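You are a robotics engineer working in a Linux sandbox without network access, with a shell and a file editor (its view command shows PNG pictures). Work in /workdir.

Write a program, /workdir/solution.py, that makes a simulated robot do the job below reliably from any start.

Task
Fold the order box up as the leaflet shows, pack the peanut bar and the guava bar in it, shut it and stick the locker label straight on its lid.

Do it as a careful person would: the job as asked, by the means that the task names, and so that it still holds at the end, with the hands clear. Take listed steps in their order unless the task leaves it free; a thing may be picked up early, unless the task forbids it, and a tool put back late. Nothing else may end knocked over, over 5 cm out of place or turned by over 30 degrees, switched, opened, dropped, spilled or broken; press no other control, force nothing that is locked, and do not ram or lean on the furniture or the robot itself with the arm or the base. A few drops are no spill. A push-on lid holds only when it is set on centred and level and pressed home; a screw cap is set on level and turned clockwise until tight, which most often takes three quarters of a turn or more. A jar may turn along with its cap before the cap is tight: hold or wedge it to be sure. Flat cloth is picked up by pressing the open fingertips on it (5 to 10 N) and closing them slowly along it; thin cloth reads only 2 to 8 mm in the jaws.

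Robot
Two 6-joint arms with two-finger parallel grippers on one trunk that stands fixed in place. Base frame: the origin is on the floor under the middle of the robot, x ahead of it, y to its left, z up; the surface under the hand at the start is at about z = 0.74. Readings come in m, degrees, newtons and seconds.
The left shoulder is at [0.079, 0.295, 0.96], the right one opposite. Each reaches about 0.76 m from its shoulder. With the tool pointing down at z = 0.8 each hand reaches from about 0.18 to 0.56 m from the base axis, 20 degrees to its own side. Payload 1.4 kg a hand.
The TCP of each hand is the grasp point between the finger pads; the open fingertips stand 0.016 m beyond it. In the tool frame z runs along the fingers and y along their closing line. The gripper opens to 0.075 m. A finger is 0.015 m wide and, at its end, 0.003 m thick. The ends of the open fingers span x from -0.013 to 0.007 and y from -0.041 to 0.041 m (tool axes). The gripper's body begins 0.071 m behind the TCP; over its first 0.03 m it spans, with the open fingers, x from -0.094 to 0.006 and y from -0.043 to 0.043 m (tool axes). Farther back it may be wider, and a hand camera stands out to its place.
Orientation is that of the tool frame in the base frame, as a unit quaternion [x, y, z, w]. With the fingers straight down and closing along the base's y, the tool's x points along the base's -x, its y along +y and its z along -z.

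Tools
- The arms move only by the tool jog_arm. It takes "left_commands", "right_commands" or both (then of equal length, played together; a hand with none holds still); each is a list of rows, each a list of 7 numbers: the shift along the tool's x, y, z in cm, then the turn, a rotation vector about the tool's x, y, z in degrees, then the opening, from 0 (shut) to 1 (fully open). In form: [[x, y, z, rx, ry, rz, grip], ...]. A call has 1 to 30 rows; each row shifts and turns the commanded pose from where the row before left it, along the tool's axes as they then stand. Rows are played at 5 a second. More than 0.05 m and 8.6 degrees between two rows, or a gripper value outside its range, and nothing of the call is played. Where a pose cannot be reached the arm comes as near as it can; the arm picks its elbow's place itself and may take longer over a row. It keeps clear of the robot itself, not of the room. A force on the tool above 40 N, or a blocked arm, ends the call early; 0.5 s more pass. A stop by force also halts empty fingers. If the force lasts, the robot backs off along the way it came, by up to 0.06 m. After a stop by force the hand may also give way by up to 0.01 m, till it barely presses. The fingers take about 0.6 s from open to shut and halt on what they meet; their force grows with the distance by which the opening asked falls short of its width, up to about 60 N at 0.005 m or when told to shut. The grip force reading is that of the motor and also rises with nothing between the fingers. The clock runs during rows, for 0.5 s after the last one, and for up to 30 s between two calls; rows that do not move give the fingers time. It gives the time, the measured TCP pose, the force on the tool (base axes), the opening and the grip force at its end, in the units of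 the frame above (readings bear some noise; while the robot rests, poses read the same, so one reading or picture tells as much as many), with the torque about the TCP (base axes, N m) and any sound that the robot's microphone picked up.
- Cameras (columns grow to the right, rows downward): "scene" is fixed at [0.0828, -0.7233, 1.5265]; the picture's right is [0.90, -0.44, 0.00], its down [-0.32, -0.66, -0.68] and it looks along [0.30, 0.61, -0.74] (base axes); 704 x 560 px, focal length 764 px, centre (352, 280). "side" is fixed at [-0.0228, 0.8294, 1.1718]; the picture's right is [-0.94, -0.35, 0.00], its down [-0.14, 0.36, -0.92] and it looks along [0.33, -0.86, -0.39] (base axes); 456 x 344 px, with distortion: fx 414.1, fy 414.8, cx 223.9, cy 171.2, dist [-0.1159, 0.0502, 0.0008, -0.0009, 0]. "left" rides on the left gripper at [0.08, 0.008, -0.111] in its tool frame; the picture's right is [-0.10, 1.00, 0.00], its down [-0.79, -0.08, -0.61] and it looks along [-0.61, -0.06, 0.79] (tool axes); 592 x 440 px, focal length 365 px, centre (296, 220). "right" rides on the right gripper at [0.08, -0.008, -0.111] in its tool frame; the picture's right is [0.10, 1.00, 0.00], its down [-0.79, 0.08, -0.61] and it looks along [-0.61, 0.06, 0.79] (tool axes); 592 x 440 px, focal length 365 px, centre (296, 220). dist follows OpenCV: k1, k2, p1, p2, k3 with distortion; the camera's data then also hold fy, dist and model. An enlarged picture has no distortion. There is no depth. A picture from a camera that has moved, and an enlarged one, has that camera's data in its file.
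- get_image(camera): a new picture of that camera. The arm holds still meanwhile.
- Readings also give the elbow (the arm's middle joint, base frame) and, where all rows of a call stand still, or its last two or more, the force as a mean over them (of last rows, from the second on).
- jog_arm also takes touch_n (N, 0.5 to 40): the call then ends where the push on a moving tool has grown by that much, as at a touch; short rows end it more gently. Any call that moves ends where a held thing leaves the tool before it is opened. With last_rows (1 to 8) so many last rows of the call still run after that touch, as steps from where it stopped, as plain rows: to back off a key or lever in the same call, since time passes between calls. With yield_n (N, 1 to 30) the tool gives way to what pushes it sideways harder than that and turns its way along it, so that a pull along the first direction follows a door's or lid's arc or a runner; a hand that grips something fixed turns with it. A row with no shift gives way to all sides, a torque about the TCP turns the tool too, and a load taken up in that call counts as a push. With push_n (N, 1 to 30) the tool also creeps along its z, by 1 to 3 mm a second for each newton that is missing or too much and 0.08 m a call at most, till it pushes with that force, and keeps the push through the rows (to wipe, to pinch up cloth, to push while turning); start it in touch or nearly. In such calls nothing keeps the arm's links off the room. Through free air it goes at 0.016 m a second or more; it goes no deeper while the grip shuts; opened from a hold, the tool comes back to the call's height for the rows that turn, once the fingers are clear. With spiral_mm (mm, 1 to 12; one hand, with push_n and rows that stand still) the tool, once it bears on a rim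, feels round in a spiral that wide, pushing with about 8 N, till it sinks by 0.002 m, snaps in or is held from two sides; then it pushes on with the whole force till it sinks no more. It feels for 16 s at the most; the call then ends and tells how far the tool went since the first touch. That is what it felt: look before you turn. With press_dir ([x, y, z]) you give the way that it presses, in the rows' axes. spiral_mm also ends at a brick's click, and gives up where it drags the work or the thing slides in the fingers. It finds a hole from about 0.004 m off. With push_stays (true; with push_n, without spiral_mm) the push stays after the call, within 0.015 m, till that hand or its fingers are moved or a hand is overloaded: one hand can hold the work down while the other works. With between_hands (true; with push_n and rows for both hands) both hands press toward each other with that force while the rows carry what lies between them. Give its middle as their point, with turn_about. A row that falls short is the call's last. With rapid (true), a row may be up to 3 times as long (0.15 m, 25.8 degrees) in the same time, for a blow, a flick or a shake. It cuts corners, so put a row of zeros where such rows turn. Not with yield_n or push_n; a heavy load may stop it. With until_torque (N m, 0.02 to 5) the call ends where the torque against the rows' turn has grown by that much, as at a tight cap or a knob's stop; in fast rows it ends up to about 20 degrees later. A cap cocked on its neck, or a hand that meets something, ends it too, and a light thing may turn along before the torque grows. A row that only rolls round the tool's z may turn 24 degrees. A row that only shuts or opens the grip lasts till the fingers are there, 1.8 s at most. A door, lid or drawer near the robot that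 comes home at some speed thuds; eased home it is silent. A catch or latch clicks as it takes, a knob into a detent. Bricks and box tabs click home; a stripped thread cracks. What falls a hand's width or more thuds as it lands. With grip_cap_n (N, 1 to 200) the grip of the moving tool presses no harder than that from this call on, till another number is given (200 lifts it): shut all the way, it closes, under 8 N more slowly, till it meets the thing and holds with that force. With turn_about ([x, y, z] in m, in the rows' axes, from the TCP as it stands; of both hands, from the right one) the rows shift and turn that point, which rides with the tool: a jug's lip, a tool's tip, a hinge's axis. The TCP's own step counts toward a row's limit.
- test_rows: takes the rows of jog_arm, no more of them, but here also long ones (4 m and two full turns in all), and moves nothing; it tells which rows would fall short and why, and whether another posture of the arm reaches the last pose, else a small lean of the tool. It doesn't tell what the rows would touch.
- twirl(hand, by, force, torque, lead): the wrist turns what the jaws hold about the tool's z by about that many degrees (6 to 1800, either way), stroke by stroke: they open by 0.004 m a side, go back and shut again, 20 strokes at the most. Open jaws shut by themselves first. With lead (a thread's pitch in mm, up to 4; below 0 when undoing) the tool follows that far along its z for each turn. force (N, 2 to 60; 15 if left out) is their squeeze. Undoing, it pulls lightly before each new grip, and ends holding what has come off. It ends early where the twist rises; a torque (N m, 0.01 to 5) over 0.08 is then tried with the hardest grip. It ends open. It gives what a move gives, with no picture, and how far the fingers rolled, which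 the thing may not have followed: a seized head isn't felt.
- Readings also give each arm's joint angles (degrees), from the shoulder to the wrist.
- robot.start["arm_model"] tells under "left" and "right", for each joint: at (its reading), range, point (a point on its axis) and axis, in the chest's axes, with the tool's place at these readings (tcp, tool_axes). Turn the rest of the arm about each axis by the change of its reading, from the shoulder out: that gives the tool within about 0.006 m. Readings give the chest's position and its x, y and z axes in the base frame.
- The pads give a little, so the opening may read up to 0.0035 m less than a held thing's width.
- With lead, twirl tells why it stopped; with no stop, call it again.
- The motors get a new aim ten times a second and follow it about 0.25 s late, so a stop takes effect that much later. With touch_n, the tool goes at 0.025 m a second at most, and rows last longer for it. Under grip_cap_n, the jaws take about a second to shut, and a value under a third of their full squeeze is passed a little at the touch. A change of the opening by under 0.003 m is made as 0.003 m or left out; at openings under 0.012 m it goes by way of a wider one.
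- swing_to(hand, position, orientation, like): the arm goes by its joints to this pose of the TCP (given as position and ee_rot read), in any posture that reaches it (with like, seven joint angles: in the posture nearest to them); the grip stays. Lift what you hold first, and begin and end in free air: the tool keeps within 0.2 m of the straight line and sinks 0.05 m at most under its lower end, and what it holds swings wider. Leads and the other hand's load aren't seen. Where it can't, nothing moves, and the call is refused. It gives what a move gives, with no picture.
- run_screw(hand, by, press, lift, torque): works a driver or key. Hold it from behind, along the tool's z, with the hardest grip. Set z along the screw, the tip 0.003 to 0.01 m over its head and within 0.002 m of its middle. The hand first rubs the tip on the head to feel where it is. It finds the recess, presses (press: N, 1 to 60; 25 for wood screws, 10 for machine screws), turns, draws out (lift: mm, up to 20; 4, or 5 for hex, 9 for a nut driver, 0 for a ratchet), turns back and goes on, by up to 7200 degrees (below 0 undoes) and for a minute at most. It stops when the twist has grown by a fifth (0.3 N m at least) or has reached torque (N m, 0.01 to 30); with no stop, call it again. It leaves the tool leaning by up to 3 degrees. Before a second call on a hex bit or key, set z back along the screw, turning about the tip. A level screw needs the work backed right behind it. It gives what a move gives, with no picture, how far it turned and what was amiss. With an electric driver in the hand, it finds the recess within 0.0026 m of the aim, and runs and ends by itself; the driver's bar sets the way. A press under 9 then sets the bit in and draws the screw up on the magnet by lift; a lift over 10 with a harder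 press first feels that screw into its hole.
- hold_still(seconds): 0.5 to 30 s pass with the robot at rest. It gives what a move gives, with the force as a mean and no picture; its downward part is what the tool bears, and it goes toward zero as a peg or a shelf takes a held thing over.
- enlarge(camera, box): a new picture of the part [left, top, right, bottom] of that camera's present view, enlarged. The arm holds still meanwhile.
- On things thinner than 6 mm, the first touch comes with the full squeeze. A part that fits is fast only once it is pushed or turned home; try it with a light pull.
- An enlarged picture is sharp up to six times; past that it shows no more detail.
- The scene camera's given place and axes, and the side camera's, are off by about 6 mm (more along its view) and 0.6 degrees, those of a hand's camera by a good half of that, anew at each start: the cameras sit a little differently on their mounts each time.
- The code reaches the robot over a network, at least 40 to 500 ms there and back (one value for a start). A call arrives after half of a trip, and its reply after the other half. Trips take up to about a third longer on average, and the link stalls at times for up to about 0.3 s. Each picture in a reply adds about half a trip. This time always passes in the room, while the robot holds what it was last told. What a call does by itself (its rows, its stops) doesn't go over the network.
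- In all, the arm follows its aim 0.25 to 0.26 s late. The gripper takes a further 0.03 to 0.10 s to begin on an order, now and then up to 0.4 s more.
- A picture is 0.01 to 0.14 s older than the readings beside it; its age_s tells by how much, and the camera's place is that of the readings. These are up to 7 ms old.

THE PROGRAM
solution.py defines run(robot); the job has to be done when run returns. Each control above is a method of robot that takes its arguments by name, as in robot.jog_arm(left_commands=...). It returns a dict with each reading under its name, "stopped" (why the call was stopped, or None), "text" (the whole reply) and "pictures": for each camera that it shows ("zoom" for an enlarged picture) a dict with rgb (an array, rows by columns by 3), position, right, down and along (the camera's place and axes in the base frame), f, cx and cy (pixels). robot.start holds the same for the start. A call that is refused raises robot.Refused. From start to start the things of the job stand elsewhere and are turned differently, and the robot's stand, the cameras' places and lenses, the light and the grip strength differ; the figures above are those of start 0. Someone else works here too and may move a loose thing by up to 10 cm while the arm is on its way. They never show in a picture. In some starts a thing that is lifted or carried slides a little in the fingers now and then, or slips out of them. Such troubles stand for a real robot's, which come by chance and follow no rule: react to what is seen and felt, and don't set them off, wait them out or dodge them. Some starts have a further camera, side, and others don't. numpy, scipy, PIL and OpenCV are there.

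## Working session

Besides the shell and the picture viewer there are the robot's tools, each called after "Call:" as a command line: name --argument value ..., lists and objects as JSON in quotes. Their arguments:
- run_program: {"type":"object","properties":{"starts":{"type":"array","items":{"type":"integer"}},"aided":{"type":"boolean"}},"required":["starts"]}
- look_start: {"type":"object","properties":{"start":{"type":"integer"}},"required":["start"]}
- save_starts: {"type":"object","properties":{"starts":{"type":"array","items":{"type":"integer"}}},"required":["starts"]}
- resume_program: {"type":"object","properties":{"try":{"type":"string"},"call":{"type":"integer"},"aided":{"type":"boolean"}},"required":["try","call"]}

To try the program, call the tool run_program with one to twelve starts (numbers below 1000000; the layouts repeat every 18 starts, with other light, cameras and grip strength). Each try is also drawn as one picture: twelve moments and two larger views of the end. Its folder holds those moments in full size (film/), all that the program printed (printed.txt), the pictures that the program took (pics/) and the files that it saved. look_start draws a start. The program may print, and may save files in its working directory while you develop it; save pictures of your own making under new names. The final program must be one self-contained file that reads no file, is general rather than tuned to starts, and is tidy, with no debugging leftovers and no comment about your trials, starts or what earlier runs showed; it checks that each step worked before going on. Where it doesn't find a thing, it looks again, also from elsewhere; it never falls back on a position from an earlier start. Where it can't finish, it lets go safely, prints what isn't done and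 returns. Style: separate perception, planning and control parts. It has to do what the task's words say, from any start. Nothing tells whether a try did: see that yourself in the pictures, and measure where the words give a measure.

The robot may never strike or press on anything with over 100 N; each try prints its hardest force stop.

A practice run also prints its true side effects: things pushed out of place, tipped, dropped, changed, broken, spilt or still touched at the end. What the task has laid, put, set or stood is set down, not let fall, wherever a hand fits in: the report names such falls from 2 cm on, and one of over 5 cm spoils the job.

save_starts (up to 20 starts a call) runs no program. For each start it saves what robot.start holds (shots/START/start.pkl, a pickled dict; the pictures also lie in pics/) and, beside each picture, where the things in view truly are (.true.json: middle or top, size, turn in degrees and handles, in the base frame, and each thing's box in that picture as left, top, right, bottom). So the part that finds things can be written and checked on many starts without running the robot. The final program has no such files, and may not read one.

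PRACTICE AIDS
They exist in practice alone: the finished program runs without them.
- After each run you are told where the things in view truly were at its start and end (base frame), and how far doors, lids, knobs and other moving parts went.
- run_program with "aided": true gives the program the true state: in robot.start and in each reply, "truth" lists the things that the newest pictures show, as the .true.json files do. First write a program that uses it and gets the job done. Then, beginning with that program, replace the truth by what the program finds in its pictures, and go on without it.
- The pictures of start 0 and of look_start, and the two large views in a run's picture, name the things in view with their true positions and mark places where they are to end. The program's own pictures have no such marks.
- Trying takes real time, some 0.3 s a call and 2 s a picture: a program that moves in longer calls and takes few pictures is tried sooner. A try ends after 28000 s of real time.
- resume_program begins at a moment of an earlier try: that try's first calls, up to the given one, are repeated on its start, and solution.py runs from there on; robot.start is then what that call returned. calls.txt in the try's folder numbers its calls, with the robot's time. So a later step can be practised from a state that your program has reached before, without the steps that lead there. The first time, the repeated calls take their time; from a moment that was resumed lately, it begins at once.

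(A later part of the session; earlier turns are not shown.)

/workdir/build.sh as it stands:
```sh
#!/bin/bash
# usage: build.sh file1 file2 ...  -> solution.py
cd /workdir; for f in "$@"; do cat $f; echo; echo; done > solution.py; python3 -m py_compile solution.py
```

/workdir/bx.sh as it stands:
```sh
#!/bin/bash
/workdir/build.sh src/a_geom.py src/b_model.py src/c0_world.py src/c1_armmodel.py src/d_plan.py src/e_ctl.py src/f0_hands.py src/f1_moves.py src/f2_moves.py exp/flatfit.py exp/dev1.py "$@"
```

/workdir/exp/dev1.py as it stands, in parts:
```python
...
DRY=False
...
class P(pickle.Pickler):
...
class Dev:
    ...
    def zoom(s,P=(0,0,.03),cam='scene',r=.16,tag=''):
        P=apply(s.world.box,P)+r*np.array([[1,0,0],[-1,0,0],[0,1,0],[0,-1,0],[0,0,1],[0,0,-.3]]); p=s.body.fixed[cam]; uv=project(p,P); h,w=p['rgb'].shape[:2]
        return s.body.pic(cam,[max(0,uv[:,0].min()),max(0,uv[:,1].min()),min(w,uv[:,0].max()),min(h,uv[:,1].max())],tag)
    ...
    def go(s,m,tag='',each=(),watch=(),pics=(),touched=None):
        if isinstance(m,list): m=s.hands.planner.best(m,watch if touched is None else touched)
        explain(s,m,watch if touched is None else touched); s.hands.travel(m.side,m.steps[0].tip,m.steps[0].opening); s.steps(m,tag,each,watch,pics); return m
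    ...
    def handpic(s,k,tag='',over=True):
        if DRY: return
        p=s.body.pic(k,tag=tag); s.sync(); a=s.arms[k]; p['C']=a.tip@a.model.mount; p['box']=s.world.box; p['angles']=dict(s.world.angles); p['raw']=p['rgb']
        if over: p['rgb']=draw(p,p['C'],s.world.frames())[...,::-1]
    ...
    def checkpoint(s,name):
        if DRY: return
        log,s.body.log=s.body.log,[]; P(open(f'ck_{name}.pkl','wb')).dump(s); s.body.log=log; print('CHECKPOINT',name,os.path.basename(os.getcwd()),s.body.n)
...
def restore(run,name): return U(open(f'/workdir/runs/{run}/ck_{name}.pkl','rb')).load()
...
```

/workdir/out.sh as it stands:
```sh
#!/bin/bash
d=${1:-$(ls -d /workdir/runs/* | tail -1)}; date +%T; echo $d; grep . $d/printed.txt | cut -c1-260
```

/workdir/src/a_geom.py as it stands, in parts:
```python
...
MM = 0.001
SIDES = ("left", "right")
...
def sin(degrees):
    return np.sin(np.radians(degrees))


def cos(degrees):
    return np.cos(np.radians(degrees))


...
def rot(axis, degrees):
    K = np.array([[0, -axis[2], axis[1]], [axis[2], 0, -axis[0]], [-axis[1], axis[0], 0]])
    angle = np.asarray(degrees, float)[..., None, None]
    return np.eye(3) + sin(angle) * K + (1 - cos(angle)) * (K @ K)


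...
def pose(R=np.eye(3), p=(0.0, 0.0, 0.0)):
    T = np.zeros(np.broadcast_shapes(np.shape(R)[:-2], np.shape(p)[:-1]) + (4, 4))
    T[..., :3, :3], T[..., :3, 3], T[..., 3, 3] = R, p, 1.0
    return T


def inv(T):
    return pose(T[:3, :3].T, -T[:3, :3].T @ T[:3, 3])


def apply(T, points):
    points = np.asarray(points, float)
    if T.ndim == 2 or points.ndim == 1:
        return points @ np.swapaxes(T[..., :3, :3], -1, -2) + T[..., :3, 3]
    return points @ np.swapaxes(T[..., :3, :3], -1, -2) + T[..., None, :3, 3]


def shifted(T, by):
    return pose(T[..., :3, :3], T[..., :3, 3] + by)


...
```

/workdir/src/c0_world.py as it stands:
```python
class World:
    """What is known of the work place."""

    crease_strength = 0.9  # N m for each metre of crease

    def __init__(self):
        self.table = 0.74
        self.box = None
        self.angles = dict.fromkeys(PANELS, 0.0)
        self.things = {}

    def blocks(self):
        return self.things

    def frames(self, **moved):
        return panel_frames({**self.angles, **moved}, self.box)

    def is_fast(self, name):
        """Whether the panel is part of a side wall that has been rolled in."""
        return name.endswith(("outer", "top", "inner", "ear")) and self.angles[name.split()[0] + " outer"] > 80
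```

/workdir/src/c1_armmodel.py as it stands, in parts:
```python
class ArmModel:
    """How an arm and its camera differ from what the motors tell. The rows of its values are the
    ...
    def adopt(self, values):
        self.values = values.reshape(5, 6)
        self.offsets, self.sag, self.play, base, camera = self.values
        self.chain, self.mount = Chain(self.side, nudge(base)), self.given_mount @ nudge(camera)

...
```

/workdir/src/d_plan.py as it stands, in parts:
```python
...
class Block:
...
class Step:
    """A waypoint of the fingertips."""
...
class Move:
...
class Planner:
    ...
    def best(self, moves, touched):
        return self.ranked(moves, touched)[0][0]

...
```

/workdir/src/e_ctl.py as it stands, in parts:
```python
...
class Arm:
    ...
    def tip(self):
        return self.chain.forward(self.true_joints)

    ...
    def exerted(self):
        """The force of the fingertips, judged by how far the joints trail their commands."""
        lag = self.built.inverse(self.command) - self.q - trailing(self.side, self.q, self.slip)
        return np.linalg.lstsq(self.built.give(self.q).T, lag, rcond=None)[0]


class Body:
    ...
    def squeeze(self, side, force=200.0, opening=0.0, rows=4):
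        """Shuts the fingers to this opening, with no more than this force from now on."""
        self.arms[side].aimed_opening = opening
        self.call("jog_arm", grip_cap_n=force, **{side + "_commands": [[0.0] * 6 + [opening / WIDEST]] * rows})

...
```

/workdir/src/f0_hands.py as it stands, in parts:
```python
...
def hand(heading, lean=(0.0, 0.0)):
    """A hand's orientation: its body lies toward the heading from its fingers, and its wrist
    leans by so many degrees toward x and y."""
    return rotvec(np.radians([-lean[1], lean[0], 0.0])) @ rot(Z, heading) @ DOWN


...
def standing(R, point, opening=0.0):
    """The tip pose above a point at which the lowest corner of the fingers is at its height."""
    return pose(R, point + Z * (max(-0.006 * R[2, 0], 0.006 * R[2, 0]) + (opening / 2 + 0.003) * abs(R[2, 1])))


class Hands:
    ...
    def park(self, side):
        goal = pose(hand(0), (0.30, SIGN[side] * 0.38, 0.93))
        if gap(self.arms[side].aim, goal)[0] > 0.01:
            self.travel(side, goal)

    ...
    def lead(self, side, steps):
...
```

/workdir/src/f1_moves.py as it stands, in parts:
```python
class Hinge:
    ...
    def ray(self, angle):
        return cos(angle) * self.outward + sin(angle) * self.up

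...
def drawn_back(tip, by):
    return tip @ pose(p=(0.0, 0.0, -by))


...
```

```bash
cd /workdir && cat exp/dev1.py exp/flatfit.py exp/e34.py dry.py; cat shots/4/pics/000_scene.true.json | python3 -c "
import json,sys
d=json.load(sys.stdin)
for t in (d if isinstance(d,list) else d.get('things',d)):
    s=json.dumps(t)
    if 'label' in s.lower(): print(s)
"
```

```text
import pickle, time, os, re, sys, traceback
from scipy.optimize import least_squares
np.set_printoptions(precision=4,suppress=True,linewidth=200)
DRY=False
TN={'front':'front wall','back':'back wall','lid':'lid','tuck':'tuck flap'}
for _k in SIDES: TN.update({_k+' front ear':_k+' front ear',_k+' back ear':_k+' back ear',_k+' wing':_k+' lid wing',_k+' outer':_k+' outer wall',_k+' top':_k+' wall top',_k+' inner':_k+' inner wall'})
def project(p,P):
    d=(np.asarray(P)-p['position']); z=d@p['along']
    return np.stack([p['cx']+p['f']*(d@p['right'])/z,p['cy']+p['f']*(d@p['down'])/z],-1)
def fingertips(rgb):
    g=cv2.GaussianBlur(rgb[...,0].astype(np.float32),(0,0),.6); up=4
    G=cv2.resize(g,None,fx=up,fy=up,interpolation=cv2.INTER_LINEAR)
    lo=cv2.erode(G,np.ones((21,21))); hi=cv2.dilate(G,np.ones((21,21)))
    m=np.where(hi-lo>40,G<(lo+hi)/2,G<100).astype(np.uint8); m[:int(130*up)]=0; m[260*up:]=0
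    cs=sorted(cv2.findContours(m,cv2.RETR_EXTERNAL,cv2.CHAIN_APPROX_NONE)[0],key=cv2.contourArea)[-2:]; o=[]
    for c in cs:
        c=(c[:,0]+.5)/up-.5; y=c[:,1].min(); o.append([c[c[:,1]<y+1.5,0].mean(),y])
    return np.array(sorted(o))
class DevBody(Body):
    n=0; fresh=0
    def __init__(s,robot):
        super().__init__(robot); s.truth={}; s.note(robot.start); s.log=[]; s.res=[]; s.fixed={k:p for k,p in robot.start['pictures'].items() if k not in SIDES}
    def note(s,r):
        for t in r.get('truth') or []: s.truth[t['name']]=dict(t,n=s.n)
        s.t=r.get('t',getattr(s,'t',0))
    def call(s,name,**kw):
        s.n+=1
        if DRY:
            for a in s.arms.values(): a.q=a.aimed_q.copy(); a.opening=a.aimed_opening
            return dict(stopped=None,text='',pictures={'x':s.fixed['scene']})
        r=super().call(name,**kw); s.note(r)
        if name not in('get_image','enlarge'): s.fresh=s.n
        if name=='jog_arm':
            for k,a in s.arms.items():
                if k+'_commands' in kw and not a.push.any(): s.res.append((s.n,k,a.aimed_q.copy(),a.q.copy(),a.slip.copy(),a.built.inverse(a.command),sys._getframe(3).f_code.co_name))
        if 'left_position' in r:
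            for l in r['text'].split('\n'):
                if not l.startswith(('t:','left_','right_','chest','left joints','right joints','stops so')): print('  >>',s.n,l)
        return r
    def pic(s,cam,box=None,tag=''):
        r=s.call('get_image',camera=cam) if box is None else s.call('enlarge',camera=cam,box=[int(b) for b in box])
        p=dict(next(iter(r['pictures'].values()))); p.update(cam=cam,n=s.n,tag=tag,truth=dict(s.truth),arms={k:dict(q=a.q.copy(),slip=a.slip.copy(),tip=a.tip,opening=a.opening) for k,a in s.arms.items()})
        s.log.append(p); return p
class P(pickle.Pickler):
    def persistent_id(s,o):
        if isinstance(o,type) and globals().get(o.__name__) is o and o.__module__==Body.__module__: return o.__name__
        if o is ROBOT: return 'ROBOT'
class U(pickle.Unpickler):
    def persistent_load(s,i): return globals()[i]
class Dev:
    def __init__(s,robot):
        s.body=DevBody(robot); s.world=World(); s.hands=Hands(s.body,s.world); s.arms=s.body.arms
        s.wb={k:white(p['rgb']) for k,p in robot.start['pictures'].items()}; s.sync()
    def zoom(s,P=(0,0,.03),cam='scene',r=.16,tag=''):
        P=apply(s.world.box,P)+r*np.array([[1,0,0],[-1,0,0],[0,1,0],[0,-1,0],[0,0,1],[0,0,-.3]]); p=s.body.fixed[cam]; uv=project(p,P); h,w=p['rgb'].shape[:2]
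        return s.body.pic(cam,[max(0,uv[:,0].min()),max(0,uv[:,1].min()),min(w,uv[:,0].max()),min(h,uv[:,1].max())],tag)
    def truebox(s):
        T=s.body.truth; b=T['order box']; a=b['yaw']+90; c=np.array(b['centre']); A=[];Bq=[]; s.tip=np.degrees(np.arcsin(np.clip((c[2]-.7415)/.0565,0,1))) if b['tilt']>6 and not getattr(s,'flat',0) else 0.; f=lambda u:.0565+(u-.0565)*cos(s.tip)
        if s.world.box is not None:
            a0=np.degrees(np.arctan2(s.world.box[1,0],s.world.box[0,0])); a=a0+wrap(a-a0,180)
        for n,p in (('left outer wall',(0,.0932)),('right outer wall',(0,-.0932)),('front wall',(-.0565,0)),('back wall',(.0565,0))):
            t=T.get('order box '+n)
            if t and t['n']>=s.body.fresh: A.append(p); Bq.append(t['pivot'][:2])
        A=np.array(A+[(0,0.)]);A[:,0]=f(A[:,0]);Bq=np.array(Bq+[c[:2]])
        if len(A)>3:
            a0,b0=A-A.mean(0),Bq-Bq.mean(0); a2=np.degrees(np.arctan2((a0[:,0]*b0[:,1]-a0[:,1]*b0[:,0]).sum(),(a0*b0).sum())); a+=np.clip(wrap(a2-a),-.5,.5)
        R=rot(Z,a); return pose(R,[*(Bq-A@R[:2,:2].T).mean(0),.7415])
    def sync(s):
        w=s.world; T=s.body.truth
        if DRY: return
        w.box=s.truebox()
        for e,g in (('front',-1),('back',1)):
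            for k in SIDES:
                t=T.get(f'order box {k} {e} ear'); o=T.get(f'order box {e} wall')
                if t and o and t['n']>o['n'] and not s.tip and abs(t['axis'][2])>.1:
                    a=np.array(t['axis'])*np.sign(t['axis'][2]); o.update(n=t['n'],now=np.degrees(np.arctan2(a[2],g*a@w.box[:3,0])),pivot=apply(w.box,[g*.0565,0,0]))
        w.angles['bottom']=s.tip; w.angles.update({k:T['order box '+v]['now'] for k,v in TN.items() if 'order box '+v in T})
        for n in ('peanut bar','guava bar'):
            if n in T: w.things[n]=Block(pose(rot(Z,T[n]['yaw']),T[n]['centre']),np.array(T[n]['size'])/2,.012,2)
        if 'locker label' in T and 'feeder' not in w.things:
            t=T['locker label']; L=pose(rot(Z,t['yaw']),t['centre']); w.things['feeder']=Block(L@pose(p=(0,.048,-.0375)),np.array([.06,.072,.0375]))
    def stale(s,names): return [n for n in names if n in TN and s.body.truth.get('order box '+TN[n],{'n':-1})['n']<s.body.fresh]
    def look(s,*names):
        for i in range(4):
            s.sync(); st=s.stale(names)
            if DRY or not st and s.body.truth['order box']['n']>=s.body.fresh: break
            c=apply(inv(s.world.box)@s.world.frames()[st[0]],PANELS[st[0]].outline.mean(0)) if st else (0,0,0)
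            s.zoom(c,cam='scene' if i<2 or 'side' not in s.body.fixed else 'side',r=(.05,.09)[i%2])
        s.sync()
    def show(s,tag='',*sides):
        s.sync(); T=s.body.truth; b=T['order box']; ab=lambda k:''.join(w[0] for w in k.split()) if ' ' in k else k; B=s.world.box
        t=f"{s.body.n} {s.body.t:.0f}s {tag} box {B[0,3]*1e3:.0f},{B[1,3]*1e3:.0f},{np.degrees(np.arctan2(B[1,0],B[0,0])):.1f}{' TILT%d'%b['tilt'] if b['tilt'] else ''} "+' '.join(f"{ab(k)}={v:.0f}"+('?' if s.stale([k]) else '') for k,v in s.world.angles.items() if abs(v)>=1 and not(s.world.is_fast(k) and abs(v-90)<3 and getattr(s,'quiet',0)))
        for k in sides:
            a=s.arms[k]; r=lambda v:','.join(f'{x:.0f}' for x in v); t+=f" | {k[0]} {r(apply(inv(B),a.tip[:3,3])*1e3)} e{r((a.tip[:3,3]-a.aim[:3,3])*1e3)} w{np.round(a.exerted(),1)}"+(f" o{a.opening*1e3:.1f}" if a.opening>.0005 else '')
        print(re.sub(r'\s+',' ',t))
    def do(s,moves,touched,spots,tag='',each=(),watch=(),pics=()):
        t0=time.process_time()
        try: m=s.hands.prepare(moves,touched,spots)
        except Failure: why(moves); raise
        h=s.hands.holding
        print(f'# {tag} {m.side} {m.note} cost {m.cost:.2f} | hold {h.note} {np.round(-h.steps[0].tip[:2,2],2)} | cpu {time.process_time()-t0:.1f}'.replace('array','').replace('np.float64',''))
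        s.steps(m,tag,each,watch,pics); return m
    def go(s,m,tag='',each=(),watch=(),pics=(),touched=None):
        if isinstance(m,list): m=s.hands.planner.best(m,watch if touched is None else touched)
        explain(s,m,watch if touched is None else touched); s.hands.travel(m.side,m.steps[0].tip,m.steps[0].opening); s.steps(m,tag,each,watch,pics); return m
    def steps(s,m,tag='',each=(),watch=(),pics=()):
        if each: s.look(*watch)
        cuts=list(range(1,len(m.steps))) if each is True else sorted({c%len(m.steps) for c in each}|{len(m.steps)-1}); i=1
        for c in cuts:
            s.hands.lead(m.side,m.steps[i:c+1]); i=c+1
            if c in pics or c-len(m.steps) in pics:
                for cam in getattr(s,'cams',['scene']): s.handpic(cam,f'{tag}{c}') if cam in SIDES else s.zoom(cam=cam,tag=f'{tag}{c}')
            if c==cuts[-1]: s.look(*watch)
            if DRY: s.world.angles.update(m.steps[c].angles); continue
            s.show(f' {tag}{c}',m.side)
    def handpic(s,k,tag='',over=True):
        if DRY: return
        p=s.body.pic(k,tag=tag); s.sync(); a=s.arms[k]; p['C']=a.tip@a.model.mount; p['box']=s.world.box; p['angles']=dict(s.world.angles); p['raw']=p['rgb']
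        if over: p['rgb']=draw(p,p['C'],s.world.frames())[...,::-1]
    def need(s,name,lo,hi=200):
        if not DRY and not lo<=s.world.angles[name]<=hi: raise Failure(f'{name} at {s.world.angles[name]}')
    def checkpoint(s,name):
        if DRY: return
        log,s.body.log=s.body.log,[]; P(open(f'ck_{name}.pkl','wb')).dump(s); s.body.log=log; print('CHECKPOINT',name,os.path.basename(os.getcwd()),s.body.n)
    def calibrate(s):
        B=s.world.box; obs=[]; H=s.hands; PV=pose(p=[0,0,.13])
        for k in SIDES: H.park(k)
        for k in SIDES:
            g=SIGN[k]
            for hd,ln,h in [(-20,(10,5),.17),(-90,(0,0),.08),(-90,(-20,25),.04),(-50,(20,0),.03),(0,(-25,0),.05),(10,(0,35),.04),(60,(15,20),.08),(80,(-10,10),.03)]:
                ms=[]
                for du,dv,dh in product((0,.03,.06),(.0,.04,.08,.12,.16),(0,-10,-25)):
                    R=hand(g*(hd+dh*np.sign(hd)),(ln[0],g*ln[1])); ms.append(Move(k,[Step(pose(R,apply(B,[du,g*dv,h])),.075)],abs(dv-.12)*5+du*3+abs(dh)/30))
                try: m=H.planner.best(ms,())
                except Failure: continue
                H.travel(k,m.steps[0].tip,.075); p=s.body.pic(k); f=flatfit(p,B,s.wb[k])
                if f['inl']>50 and np.median(abs(f['r']))<.3: obs.append((k,p,inv(B)@f['C']@PV,np.linalg.cholesky(np.linalg.inv(f['cov']+np.diag([.0004**2]*3+[.0015**2]*3))).T))
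            H.park(k)
        tips={k:fingertips(np.median([o[1]['rgb'] for o in obs if o[0]==k],0)) for k in SIDES}
        def res(x):
            o=[]
            for i,k in enumerate(SIDES):
                m=s.arms[k].model; m.adopt(x[30*i:30*i+30]); O=[q for q in obs if q[0]==k]; p=O[0][1]; q,sl=(np.array([y[1]['arms'][k][n] for y in O]) for n in('q','slip'))
                D=np.array([inv(B@y[2]) for y in O])@m.chain.forward(q+m.error(q,sl))@m.mount@PV
                o+=[((m.values-m.USUAL)/m.SPREAD).ravel(),(proj(m.mount,p,np.array([[.0068,-.0388,-.0025],[.0068,.0388,-.0025]]))-tips[k]).ravel()/.5,np.einsum('nij,nj->ni',[y[3] for y in O],np.c_[D[:,:3,3],log_rot(D[:,:3,:3])]).ravel()]
            return np.concatenate(o)
        r=least_squares(res,np.tile(ArmModel.USUAL.ravel(),2),max_nfev=5); res(r.x)
        print('cal',len(obs),np.round(r.x[18:23],1),np.round(r.x[48:53],1),'rms %.2f'%r.fun.std())
        for a in s.arms.values(): a.aim=a.tip; a.aimed_q=a.q.copy()
def restore(run,name): return U(open(f'/workdir/runs/{run}/ck_{name}.pkl','rb')).load()
def run(robot):
    global ROBOT,D; ROBOT=robot; D=None
    try: main(robot)
    except Exception as e: print('EXC',repr(e),[(f.name,f.lineno) for f in traceback.extract_tb(e.__traceback__)][1:])
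    if D and not DRY: pickle.dump(dict(log=D.body.log,res=D.body.res,models={k:dict(values=a.model.values,given_mount=a.model.given_mount) for k,a in D.arms.items()}),open('log.pkl','wb')); print('\n'*2500)
def why(moves,n=3):
    o=[]
    for m in moves:
        ch=D.arms[m.side].chain; q=ch.inverse(np.array([s.tip for s in m.steps])); j=joint_margin(q); sh=np.nan_to_num(SHELF.gaps(arm_balls(ch,q,np.array([s.opening for s in m.steps]))).min(1),nan=1)
        o.append((min(j.min(),sh.min()*1e3-8),m.side,m.note,'step',int(j.argmin()),np.round(q[j.argmin()]),'shelf',int(sh.argmin()),int(sh.min()*1e3)))
    for e in sorted(o,key=lambda e:-e[0])[:n]: print('  why %.0f'%e[0],*e[1:])
def explain(d,m,touched=()):
    P=d.hands.planner; ch=d.arms[m.side].chain; q=ch.inverse(np.array([s.tip for s in m.steps])); o={}
    for i,s in enumerate(m.steps):
        g,b=P.gaps(arm_balls(ch,q[i],s.opening),s.angles,touched)
        for n in g:
            if g[n]<b[n].berth: o[n]=min(o.get(n,(99,0)),(int(g[n]*1e3),i))
    a=d.arms[OTHER[m.side]]; g=ball_gaps(arm_balls(ch,q,np.array([s.opening for s in m.steps])),arm_balls(a.chain,a.true_joints,a.opening))
    if g.min()<.035: o['ARM']=(int(g.min()*1e3),int(g.argmin()))
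    g=P.own_room(m.side,q,np.array([s.opening for s in m.steps]),np.array([s.push for s in m.steps]))
    if g.min()<.02: o['OWN']=(int(g.min()*1e3),int(g.argmin()))
    print(m.side,str(m.note).replace('np.float64',''),'%.2f'%m.cost,o,'margin %.0f'%joint_margin(P.as_read(m.side,q)).min())
def campose(p): 
    M=np.array([p['right'],p['down'],p['along']]).T; U,_,V=np.linalg.svd(M); return pose(U@V,p['position'])
def white(rgb):
    im=cv2.resize(rgb,None,fx=.25,fy=.25,interpolation=cv2.INTER_AREA).reshape(-1,3).astype(float)+1
    w=np.log(im[:,0]/im[:,2]); h=np.log(im[:,0]/im[:,1])
    ok=(im[:,1]>130)&(im.max(1)<250)&(w<0.3)&(w>-0.2)
    return np.median(w[ok]),np.median(h[ok])
def feats(rgb,wb):
    f=np.log(cv2.GaussianBlur(rgb.astype(np.float32),(0,0),0.7)+4)
    return np.dstack([f[...,1],f[...,0]-f[...,2]-wb[0],f[...,0]-f[...,1]-wb[1]]).astype(np.float32)
def proj(C,p,P):
    d=apply(inv(C),P); z=np.maximum(d[...,2],1e-3); return np.stack([p['cx']+p['f']*d[...,0]/z,p['cy']+p['f']*d[...,1]/z],-1)
EP=np.vstack([q.edge_points for q in PANELS.values()]); EN=np.vstack([q.edge_normals for q in PANELS.values()])
def dpose(x): return pose(rotvec(x[3:6]),x[:3])
def flatfit(p,B,wb,C=None,ranges=(60,45,30,20,12,8,5,3,3),prior=(0.01,0.07),piv=0.13):
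    F=feats(p['rgb'],wb); H,W=F.shape[:2]
    C0=campose(p); C=C0.copy() if C is None else C
    P=apply(B,EP+[0,0,CARD/2]); N=EN@B[:3,:3].T; Pb=apply(B,EP-[0,0,CARD/2])
    PV=pose(p=[0,0,piv]); D=inv(PV)@inv(C0)@C@PV; x=np.r_[D[:3,3],log_rot(D[:3,:3])]
    mk=lambda x:C0@PV@dpose(x)@inv(PV)
    for rg in ranges:
        C=mk(x); uv=proj(C,p,P); t=proj(C,p,P+np.cross(Z,N)*1e-4)-uv; t/=np.linalg.norm(t,axis=1,keepdims=True)+1e-12
        n=np.c_[t[:,1],-t[:,0]]; n*=np.sign(((proj(C,p,P+N*1e-4)-uv)*n).sum(1))[:,None]
        strip=np.maximum(((proj(C,p,Pb)-uv)*n).sum(1),0)
        s=np.arange(-rg-6,rg+18.01,0.5); g=(uv[:,None]+n[:,None]*s[None,:,None]).astype(np.float32)
        S=cv2.remap(F,g[...,0],g[...,1],cv2.INTER_LINEAR,borderMode=cv2.BORDER_CONSTANT,borderValue=(0,-1,0))
        L=S[...,0]; card=(abs(S[...,1]-.4)<.15)&(abs(S[...,2]-.15)<.1)&(L>3.8); tab=(abs(S[...,1])<.2)&(L>4.5)
        i=np.arange(12,12+4*rg+1); o=np.minimum(i[None]+6+np.round(2*strip).astype(int)[:,None],len(s)-1)
        ok=card[:,i-6]&card[:,i-10]&np.take_along_axis(tab,o,1)
        E=np.exp(L); gr=(E[:,i+1]-E[:,i-1])/E[:,i-6]
        sg=np.where(strip>0.01,-1,1)[:,None]; sc=gr*sg*ok
        if rg>5: sc=np.maximum(sc,(S[:,i-2,1]-S[:,i+2,1])*ok)
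        j=(sc*(1-0.5*abs(s[i])/rg)).argmax(1); a=np.arange(len(j)); good=(sc[a,j]>0.04)&(j>0)&(j<len(i)-1)
        if rg<=5: good&=(strip<=0.01)|(strip>2)
        jj=np.clip(j,1,len(i)-2); y0,y1,y2=[(gr*sg)[a,jj+k] for k in (-1,0,1)]
        off=s[i][j]+0.5*np.clip(0.5*(y0-y2)/np.minimum(y0-2*y1+y2,-1e-6),-1,1)*(rg<=5)
        tgt=uv+n*off[:,None]
        Pg,ng,tg=P[good],n[good],tgt[good]
        res=lambda x:((proj(mk(x),p,Pg)-tg)*ng).sum(1)
        for it in range(4):
            r=res(x); J=np.array([(res(x+e*1e-6)-r)/1e-6 for e in np.eye(6)]).T
            sig=max(0.5,rg/6); w=1/(1+(r/sig)**2)/sig**2/10
            Pr=np.diag([1/prior[0]**2]*3+[1/prior[1]**2]*3); A=J.T@(J*w[:,None])
            x=x-np.linalg.solve(A+Pr,J.T@(w*r)+Pr@x)
    r=res(x); C=mk(x)
    return dict(C=C,x=x,r=r,good=good,P=Pg,n=ng,t=tg,cov=np.linalg.inv(A+Pr),strip=strip[good],inl=(abs(r)<1).sum(),vis=((uv>0)&(uv<[W,H])).all(1).sum())
def draw(p,C,frames,col=(0,255,0),im=None,s=1):
    if im is None: im=cv2.resize(np.ascontiguousarray(p['rgb'][...,::-1]),None,fx=s,fy=s)
    for n,q in PANELS.items():
        for loop in [q.outline]+q.holes:
            P=apply(frames[n],loop)
            if apply(inv(C),P)[:,2].min()<0.01: continue
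            cv2.polylines(im,[np.round(((proj(C,p,P)+.5)*s-.5)*8).astype(np.int32)],True,col,1,cv2.LINE_AA,3)
    return im
def main(robot):
    global D
    d=D=restore('081_start4','shut'); w=d.world; H=d.hands; H.park('left')
    t=d.body.truth['locker label']; L=pose(rot(Z,t['yaw']+90),t['centre']); P=apply(inv(w.box),t['centre'])
    d.zoom(P,r=.07,tag='scene'); d.zoom(P,cam='side',r=.07,tag='side')
    for lean,back,up in ((10,.07,.03),(60,.07,.0)):
        d.go([Move('right',[Step(L@pose(hand(0,(-lean,0)),(-back,0,up)),.075)]*2)]); d.handpic('right','h',False)
import sys,os,types; os.chdir('/workdir/tmp')
m=types.ModuleType('sol'); sys.modules['sol']=m; G=m.__dict__; exec(compile(open('/workdir/solution.py').read(),'solution.py','exec'),G)
G['DRY']=True; G['run'](object())
{"name": "locker label", "centre": [0.524, -0.265, 0.815], "size": [0.076, 0.046, 0.0], "yaw": -123.0, "tilt": 0, "foot_top_z": [0.815, 0.816], "box": [379, 442, 440, 509]}
```

```bash
cd /workdir && python3 v.py 082 && ls runs | tail -3 && cat v.py off.py
```

```text
080_start4
081_start4
082_start4
# montage of the tagged pictures of the last run (or given dir); optional tag filter
import sys,glob,pickle; sys.path.insert(0,'/workdir')
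import cv2,numpy as np
d=sorted(glob.glob('/workdir/runs/*'))[-1]; a=sys.argv[1:]
if a and a[0][0].isdigit(): d=glob.glob('/workdir/runs/'+a.pop(0)+'*')[0]
L=[p for p in pickle.load(open(d+'/log.pkl','rb'))['log'] if p['tag'] and (not a or any(x in p['tag'] for x in a))]
n=min(3,len(L)) if len(L)!=4 else 2; W=min(700,1400//n); H=W*3//4; o=np.zeros((H*-(-len(L)//n),W*n,3),np.uint8)
for i,p in enumerate(L):
    im=p['rgb'][...,::-1]; f=min(W/im.shape[1],H/im.shape[0]); im=cv2.resize(im,None,fx=f,fy=f,interpolation=cv2.INTER_AREA)[:H,:W].copy(); cv2.putText(im,p['tag'],(4,16),0,.5,(0,255,255),1)
    o[i//n*H:i//n*H+im.shape[0],i%n*W:i%n*W+im.shape[1]]=im
cv2.imwrite('/workdir/tmp/m.png',o)
# offline: python3 off.py script.py  (runs script inside the namespace of the current build)
import sys,os,types; src=open(sys.argv[1]).read() if len(sys.argv)>1 else sys.stdin.read(); os.chdir('/workdir/tmp'); sys.path.insert(0,'/workdir')
m=types.ModuleType('sol'); sys.modules['sol']=m; G=m.__dict__
for f in open('/workdir/bx.sh').read().split('build.sh')[1].split()[:-1]: exec(compile(open('/workdir/'+f).read(),f,'exec'),G)
G['DRY']=True; G['ROBOT']=object(); exec(src,G)
```

View /workdir/tmp/m.png

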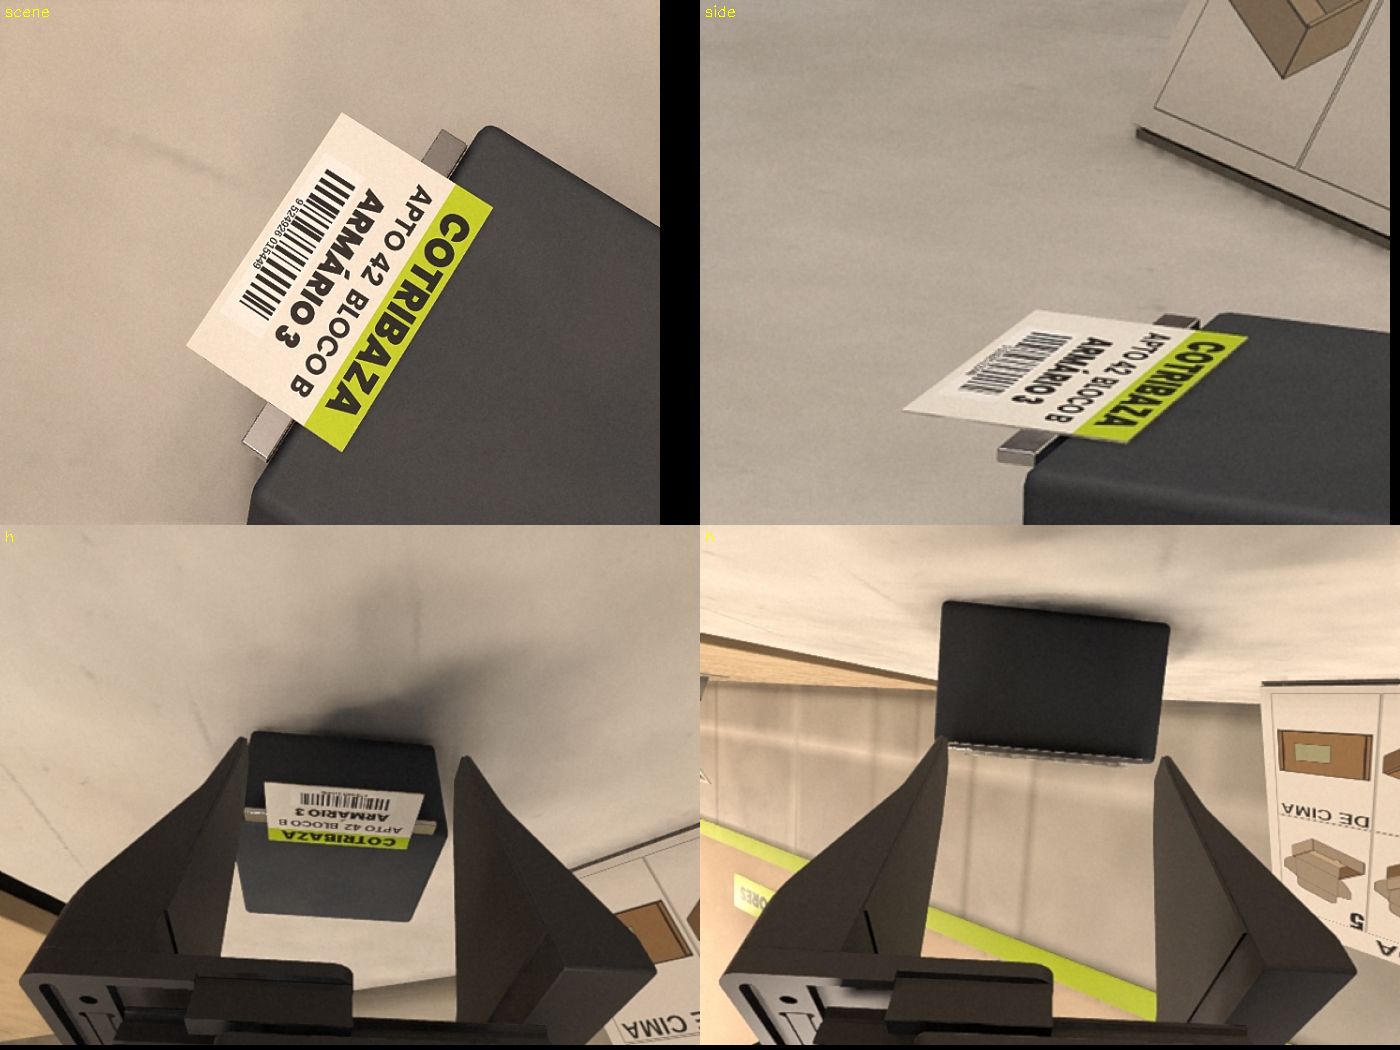

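```bash
cd /workdir && python3 off.py <<'E'
import json
d=D=restore('081_start4','shut'); w=d.world; P=d.hands.planner
for a in d.arms.values(): a.model.adopt(ArmModel.USUAL)
def grip(L,angle,flip,slant,r=12):
    out=-L[:3,0]; ax=np.cross(out,Z); ray=lambda a:cos(a)*out+sin(a)*Z
    y,z=flip*ray(angle+90),-cos(slant)*ray(angle)-sin(slant)*ax
    return pose(np.column_stack([np.cross(y,z),y,z]),L[:3,3]+r*MM*ray(angle*.5))
SL=range(-75,76,15)
def row(L,flip,side='right',touched=('feeder','lid','front','tuck')):
    o=''
    for sl in SL:
        ok=[]
        for ang in range(0,91,10):
            try:
                m=P.best([Move(side,[Step(grip(L,ang,flip,sl),.02),Step(drawn_back(grip(L,ang,flip,sl),.02),.02)])],touched)
                if m.cost<.7: ok.append(ang)
            except Failure: pass
        o+=f' {min(ok):2d}-{max(ok):2d}' if ok else '     .'
    return o
print('slant (+ = wrist to the left)',list(SL))
for S in range(18):
    T=json.load(open(f'/workdir/shots/{S}/pics/000_scene.true.json')); T=T if isinstance(T,list) else T['things']
    t=[t for t in T if t['name']=='locker label']
    if not t: 
        T=json.load(open(f'/workdir/shots/{S}/pics/000_right.true.json')); T=T if isinstance(T,list) else T['things']; t=[t for t in T if t['name']=='locker label']
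    if not t: print(S,'none'); continue
    t=t[0]; L=pose(rot(Z,t['yaw']+90),t['centre']); w.things={'feeder':Block(L@pose(p=(.068,0,-.0395)),np.array([.06,.06,.0355]))}
    for flip in (1,-1): print(f'{S:2d} {flip:2d}',row(L,flip))
w.things={}
for x in (.36,.42):
  for yaw in (0,30,60,90):
    w.box=pose(rot(Z,yaw),(x,.03,.7415))
    for flip in (1,-1): print(x,f'{yaw:2d} {flip:2d}',row(w.box@pose(p=(0,0,.066)),flip))
E
```

```text
slant (+ = wrist to the left) [-75, -60, -45, -30, -15, 0, 15, 30, 45, 60, 75]
 0  1      .     . 50-80 50-90 60-90 70-90 70-90 80-90 80-90 90-90     .
 0 -1      .     .     .     .     .     .     . 90-90 90-90     .     .
 1  1      . 20-90 20-90 30-90 30-90 40-90 30-90     .     .     .     .
 1 -1      .     . 30-90 40-90 40-90 30-90 30-90 10-90 20-80 60-60     .
 2  1      . 20-80 10-90 20-90 20-90 30-90 30-90 20-90     .     .     .
 2 -1      .     . 20-90 30-90 30-90 30-90 20-90 20-90 10-90 20-70     .
 3  1      .     .     . 10-70 10-90 10-90 20-90 30-90 40-90 40-90 50-90
 3 -1      .     .     .     .     .     .     . 40-50 40-90 40-90     .
 4  1  30-30 30-50 30-50 30-40     .     .     .     .     .     .     .
 4 -1  40-90 40-90 30-90 30-90 20-90 10-90 10-70 20-50     .     .     .
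 5  1      .     . 20-80 10-90 20-90 30-90 30-90 30-90 30-90     .     .
 5 -1      .     .     . 20-20 30-90 30-90 30-90 20-90 20-90 10-90     .
 6  1      .     .     .     .     .     .     .     .     .     .     .
 6 -1  70-90 70-90 60-90 50-90 30-90 10-90 20-90 30-80     .     .     .
 7  1   0-90 10-90 20-90 20-90 20-90 20-90 20-20     .     .     .     .
 7 -1  20-90 20-90 30-90 20-90 20-90 10-80 10-70  0-60 20-30     .     .
 8  1      .     . 20-60 20-80 10-90 20-90 30-90 40-90 40-90 40-90 30-90
 8 -1      .     .     .     .     . 90-90 40-90 40-90 30-90 30-90 80-90
 9  1      . 40-90 40-90 50-90 50-90 60-90 50-90     .     .     .     .
 9 -1      .     .     . 50-90 60-90 50-90 40-90 30-90 20-90 30-90     .
10  1      .     . 20-70 20-90 10-90 30-90 50-90 60-90 60-90 50-90     .
10 -1      .     .     .     .     . 90-90 60-90 60-90 50-90 50-90     .
11  1      . 30-80 20-90 20-90 40-90 50-90 50-90 50-90     .     .     .
11 -1      .     .     . 90-90 50-90 50-90 50-90 40-90 30-90     .     .
12  1      .     . 10-60 10-70 10-80 20-90 20-90 20-90 20-90 20-90     .
12 -1      .     .     . 10-20 20-80 20-90 20-90 20-90 10-90 20-90     .
13  1      . 20-60 10-80 10-90 20-90 20-90 30-90 20-90 20-80     .     .
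13 -1      .     . 20-20 20-90 20-90 20-90 20-90 20-90 10-80 20-70     .
14  1  10-90 10-90 20-90 30-90 30-90 20-90 20-20     .     .     .     .
14 -1  20-90 20-90 30-90 30-90 20-90 20-90 10-80 10-70 20-50     .     .
15  1      .  0-60 10-80 10-80 20-80 20-80 20-80 10-80 10-10     .     .
15 -1      . 10-20 10-80 20-80 20-80 20-80 10-80 10-70  0-60 20-20     .
16  1      .     .     . 40-50 10-80 10-90 20-90 30-90 40-90 50-90 60-90
16 -1      .     .     .     .     .     .     .     .     .     .     .
17  1      . 20-90 30-90 40-90 50-90 50-90 80-90     .     .     .     .
17 -1      .     . 40-90 50-90 50-90 40-90 30-90 10-90 30-80     .     .
0.36  0  1      .     .     .     .     .     .     .     .     .     .     .
0.36  0 -1  60-90 50-90 50-90 40-90 40-90 40-90 40-70     .     .     .     .
0.36 30  1      .     . 80-90 40-90 30-90 40-90 90-90     .     .     .     .
0.36 30 -1      . 40-90 30-90 40-90 40-90 40-90 50-90 50-80     .     .     .
0.36 60  1      .     .     . 40-80 30-90 20-90 40-90 60-90 70-90 70-90     .
0.36 60 -1      .     .     .     . 30-90 40-90 40-90 60-90 90-90     .     .
0.36 90  1      .     .     . 40-40 30-80 10-90 20-90 30-90     .     .     .
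0.36 90 -1      .     .     .     .     .     .     .     .     .     .     .
0.42  0  1      .     .     .     .     .     .     .     .     .     .     .
0.42  0 -1  60-90 40-90 40-90 40-90 30-90 30-80 30-70     .     .     .     .
0.42 30  1      .     . 80-90 40-90 30-90 30-90 30-90     .     .     .     .
0.42 30 -1      . 40-90 20-90 30-90 30-90 30-90 30-80 40-80     .     .     .
0.42 60  1      .     .     . 40-70 30-80 20-90 20-90 30-90 40-90 40-90     .
0.42 60 -1      .     .     . 10-10 20-90 20-90 30-90 40-90 70-90     .     .
0.42 90  1      .     .     .     . 30-60 10-80 10-90 20-90 30-90 40-90 90-90
0.42 90 -1      .     .     .     .     .     .     .     .     .     .     .
```

```bash
cd /workdir && cat > exp/e35.py <<'E'
def lgrip(L,angle,flip,slant,back=.011,up=.003):
    out=-L[:3,0]; ax=np.cross(out,Z); ray=lambda a:cos(a)*out+sin(a)*Z
    y,z=flip*ray(angle+90),-cos(slant)*ray(angle)-sin(slant)*ax
    return pose(np.column_stack([np.cross(y,z),y,z]),L[:3,3]+back*out+up*Z)
def lab(d,tag,cams=('side',),r=.05):
    if DRY: return
    P=apply(inv(d.world.box),d.arms['right'].tip[:3,3])
    for c in cams: d.handpic(c,tag,False) if c in SIDES else d.zoom(P+[0,0,-.02],cam=c,r=r,tag=tag)
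    t=d.body.truth['locker label']; a=d.arms['right']; print(tag,d.body.n,t['n'],t['centre'],t['size'],t['yaw']+90,t['tilt'],t['foot_top_z'],'tip',np.round(a.tip[:3,3],4),np.round(a.exerted(),1),a.opening)
def main(robot):
    global D
    d=D=restore('081_start4','shut'); w=d.world; H=d.hands; H.park('left')
    t=d.body.truth['locker label']; L=pose(rot(Z,t['yaw']+90),t['centre']); w.things['feeder']=Block(L@pose(p=(.068,0,-.0395)),np.array([.06,.06,.0355]))
    G=lgrip(L,40,-1,0)
    d.go([Move('right',[Step(drawn_back(G,.05),.04),Step(drawn_back(G,.025),.04),Step(G,.04,exact=True)])],touched=('feeder',)); lab(d,'open')
    H.lead('right',[Step(G,.02),Step(G,.01)]); d.body.squeeze('right',25); lab(d,'shut')
    H.lead('right',[Step(drawn_back(shifted(G,.012*Z),.002),pace=.003)]); lab(d,'peel')
    H.lead('right',[Step(drawn_back(shifted(G,.04*Z),.03),pace=.004)]); lab(d,'up',('side','scene','right'))
    d.checkpoint('label')
E
./bx.sh exp/e35.py && python3 dry.py
```

```text
right None 0.00 {} margin 42
```

Call:
resume_program --try "081_start4" --call 323 --aided true

```text
start 4: the program ran to its end; ended at 901 s after 13 calls; force stops 0; side effects: ob label is still touched; picture: runs/083_start4/film.png
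truly, at the start (base frame, m): order box middle [0.365, 0.065, 0.741], turned -96.0 degrees; peanut bar middle [0.58, 0.353, 0.748], turned 123.0 degrees; order box inside top [0.369, 0.064, 0.743], turned -96.0 degrees; guava bar middle [0.319, 0.309, 0.748], turned 105.0 degrees; locker label middle [0.524, -0.265, 0.815], turned -123.0 degrees; order box right front ear middle [0.269, -0.04, 0.741], turned to -0.0 degrees (shut 90.0, open 0.0); order box right outer wall middle [0.352, -0.057, 0.741], turned to -0.0 degrees (shut 90.0, open 0.0); order box right wall top middle [0.348, -0.089, 0.741], turned to 0.0 degrees (shut 90.0, open 0.0); order box right inner wall middle [0.345, -0.121, 0.741], turned to 0.0 degrees (shut 90.0, open 0.0); order box front wall middle [0.281, 0.074, 0.741], turned to 0.0 degrees (shut 90.0, open 0.0); order box left front ear middle [0.294, 0.188, 0.741], turned to -0.0 degrees (shut 90.0, open 0.0); order box left inner wall middle [0.386, 0.25, 0.741], turned to 0.0 degrees (shut 90.0, open 0.0); order box left wall top middle [0.382, 0.219, 0.741], turned to 0.0 degrees (shut 90.0, open 0.0); order box left outer wall middle [0.379, 0.186, 0.741], turned to -0.0 degrees (shut 90.0, open 0.0); order box right back ear middle [0.436, -0.059, 0.741], turned to 0.0 degrees (shut 90.0, open 0.0); order box back wall middle [0.45, 0.055, 0.741], turned to -0.0 degrees (shut 90.0, open 0.0)
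truly, at the end (base frame, m): locker label middle [0.503, -0.253, 0.877], turned -123.0 degrees; label feeder middle [0.575, -0.298, 0.777], turned -123.0 degrees; order box right wall top middle [0.359, -0.058, 0.799], turned to 90.8 degrees (shut 90.0, open 0.0); order box right outer wall middle [0.359, -0.061, 0.771], turned to 89.5 degrees (shut 90.0, open 0.0); order box right inner wall middle [0.359, -0.054, 0.771], turned to 88.5 degrees (shut 90.0, open 0.0); order box right lid wing middle [0.359, -0.047, 0.776], turned to 96.4 degrees (shut 90.0, open 0.0); order box left wall top middle [0.359, 0.122, 0.799], turned to 93.2 degrees (shut 90.0, open 0.0); order box back wall middle [0.415, 0.032, 0.771], turned to 91.3 degrees (shut 90.0, open 0.0); order box lid middle [0.359, 0.032, 0.797], turned to 91.1 degrees (shut 90.0, open 0.0); order box left inner wall middle [0.359, 0.119, 0.771], turned to 86.1 degrees (shut 90.0, open 0.0); order box tuck flap middle [0.305, 0.032, 0.769], turned to 88.5 degrees (shut 90.0, open 0.0); order box front wall middle [0.302, 0.032, 0.77], turned to 89.1 degrees (shut 90.0, open 0.0); leaflet middle [0.803, 0.035, 0.873], turned -74.0 degrees
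truly, parts that move: order box right front ear turns from 90 (shut) to 0 (open) degrees: -0 at the start, -0 to -0 on the way, -0 at the end; order box right outer wall turns from 90 (shut) to 0 (open) degrees: -0 at the start, -0 to 89.5 on the way, 89.5 at the end; order box right wall top turns from 90 (shut) to 0 (open) degrees: 0 at the start, 0 to 90.8 on the way, 90.8 at the end; order box right inner wall turns from 90 (shut) to 0 (open) degrees: 0 at the start, 0 to 88.5 on the way, 88.5 at the end; order box front wall turns from 90 (shut) to 0 (open) degrees: 0 at the start, 0 to 89.1 on the way, 89.1 at the end; order box left front ear turns from 90 (shut) to 0 (open) degrees: -0 at the start, -0 to 89.5 on the way, 89.5 at the end; order box left inner wall turns from 90 (shut) to 0 (open) degrees: 0 at the start, 0 to 86.1 on the way, 86.1 at the end; order box left wall top turns from 90 (shut) to 0 (open) degrees: 0 at the start, 0 to 93.2 on the way, 93.2 at the end
```

```bash
cd /workdir && ./out.sh && python3 v.py
```

```text
09:29:52
/workdir/runs/083_start4
right None 0.00 {} margin 42
326 890s 2 box 359,32,0.0 front=89 back=91 lid=91 tuck=88 lw=95 lt=93 li=86 rw=96 | r 155,-292,75 e-1,-1,-2 w[-0.6 0.5 0.4] o40.3
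open 327 327 [0.524, -0.265, 0.815] [0.076, 0.046, 0.0] -33.0 0 [0.815, 0.816] tip [ 0.5141 -0.2599  0.8162] [-0.6  0.5  0.4] 0.0403
shut 330 330 [0.525, -0.266, 0.82] [0.076, 0.046, 0.0] -33.0 0 [0.815, 0.826] tip [ 0.5173 -0.2597  0.8178] [-1.3  1.   0.5] 0.0002
peel 332 332 [0.523, -0.266, 0.832] [0.076, 0.046, 0.0] -33.0 15 [0.822, 0.841] tip [ 0.5153 -0.2596  0.8322] [-0.1  0.5  0.3] 0.0002
up 336 336 [0.503, -0.253, 0.877] [0.076, 0.046, 0.0] -33.0 16 [0.868, 0.887] tip [ 0.4961 -0.2474  0.8788] [ 0.3  0.  -0.1] 0.0002
CHECKPOINT label 083_start4 336
```

View /workdir/tmp/m.png

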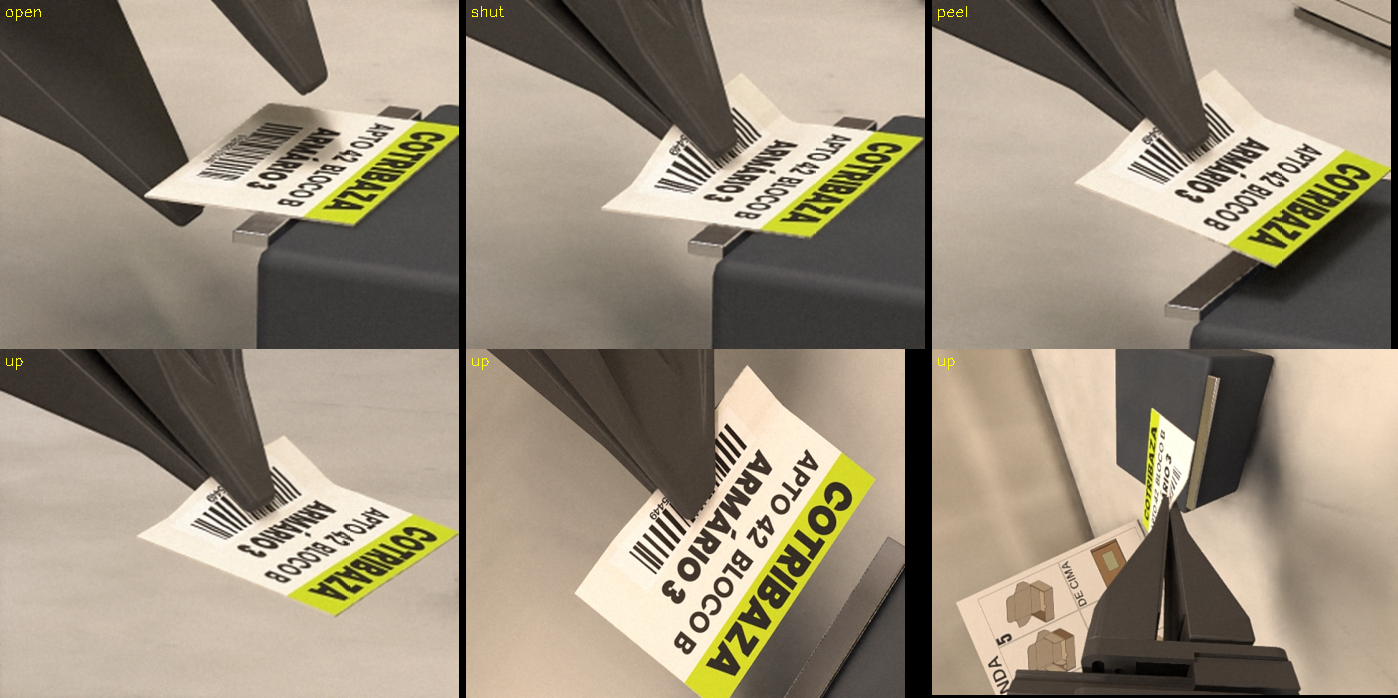

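```bash
cd /workdir && sed '/^def main/,$d' exp/e35.py > exp/lab.py && cat > exp/e36.py <<'E'
def main(robot):
    global D
    d=D=restore('083_start4','label'); w=d.world; H=d.hands
    L=w.box@pose(p=(0,0,.0575)); G=lgrip(L,40,-1,0,.009,.0025)
    d.go([Move('right',[Step(shifted(G,.05*Z)),Step(shifted(G,.02*Z),exact=True)])],touched=('lid',)); lab(d,'over',('scene',),.07)
    H.lead('right',[Step(G,pace=.003),Step(G,push=-2*Z)]); lab(d,'down',('scene',),.07)
    T=standing(hand(-90,(0,25)),apply(L,[.012,.018,0]))
    d.go([Move('left',[Step(shifted(T,.04*Z+.02*Y)),Step(shifted(T,.008*Z),exact=True),Step(T,pace=.003),Step(T,push=-6*Z)])],touched=('lid',)); lab(d,'press',('scene',),.07)
    O=shifted(G,-G[:3,1]*.005)
    H.lead('right',[Step(O,.01),Step(O,.01),Step(shifted(O,-.025*X),.01,pace=.003),Step(shifted(O,-.03*X+.02*Z-.02*Y),.01)]); lab(d,'out',('scene','side'),.07)
    H.lead('left',[Step(T),Step(shifted(T,.04*Z+.02*Y))]); lab(d,'free',('side',),.07)
    d.checkpoint('laid')
E
./bx.sh exp/lab.py exp/e36.py && python3 dry.py
```

```text
right None 0.00 {} margin 40
left None 0.00 {'ARM': (8, 2)} margin 49
```

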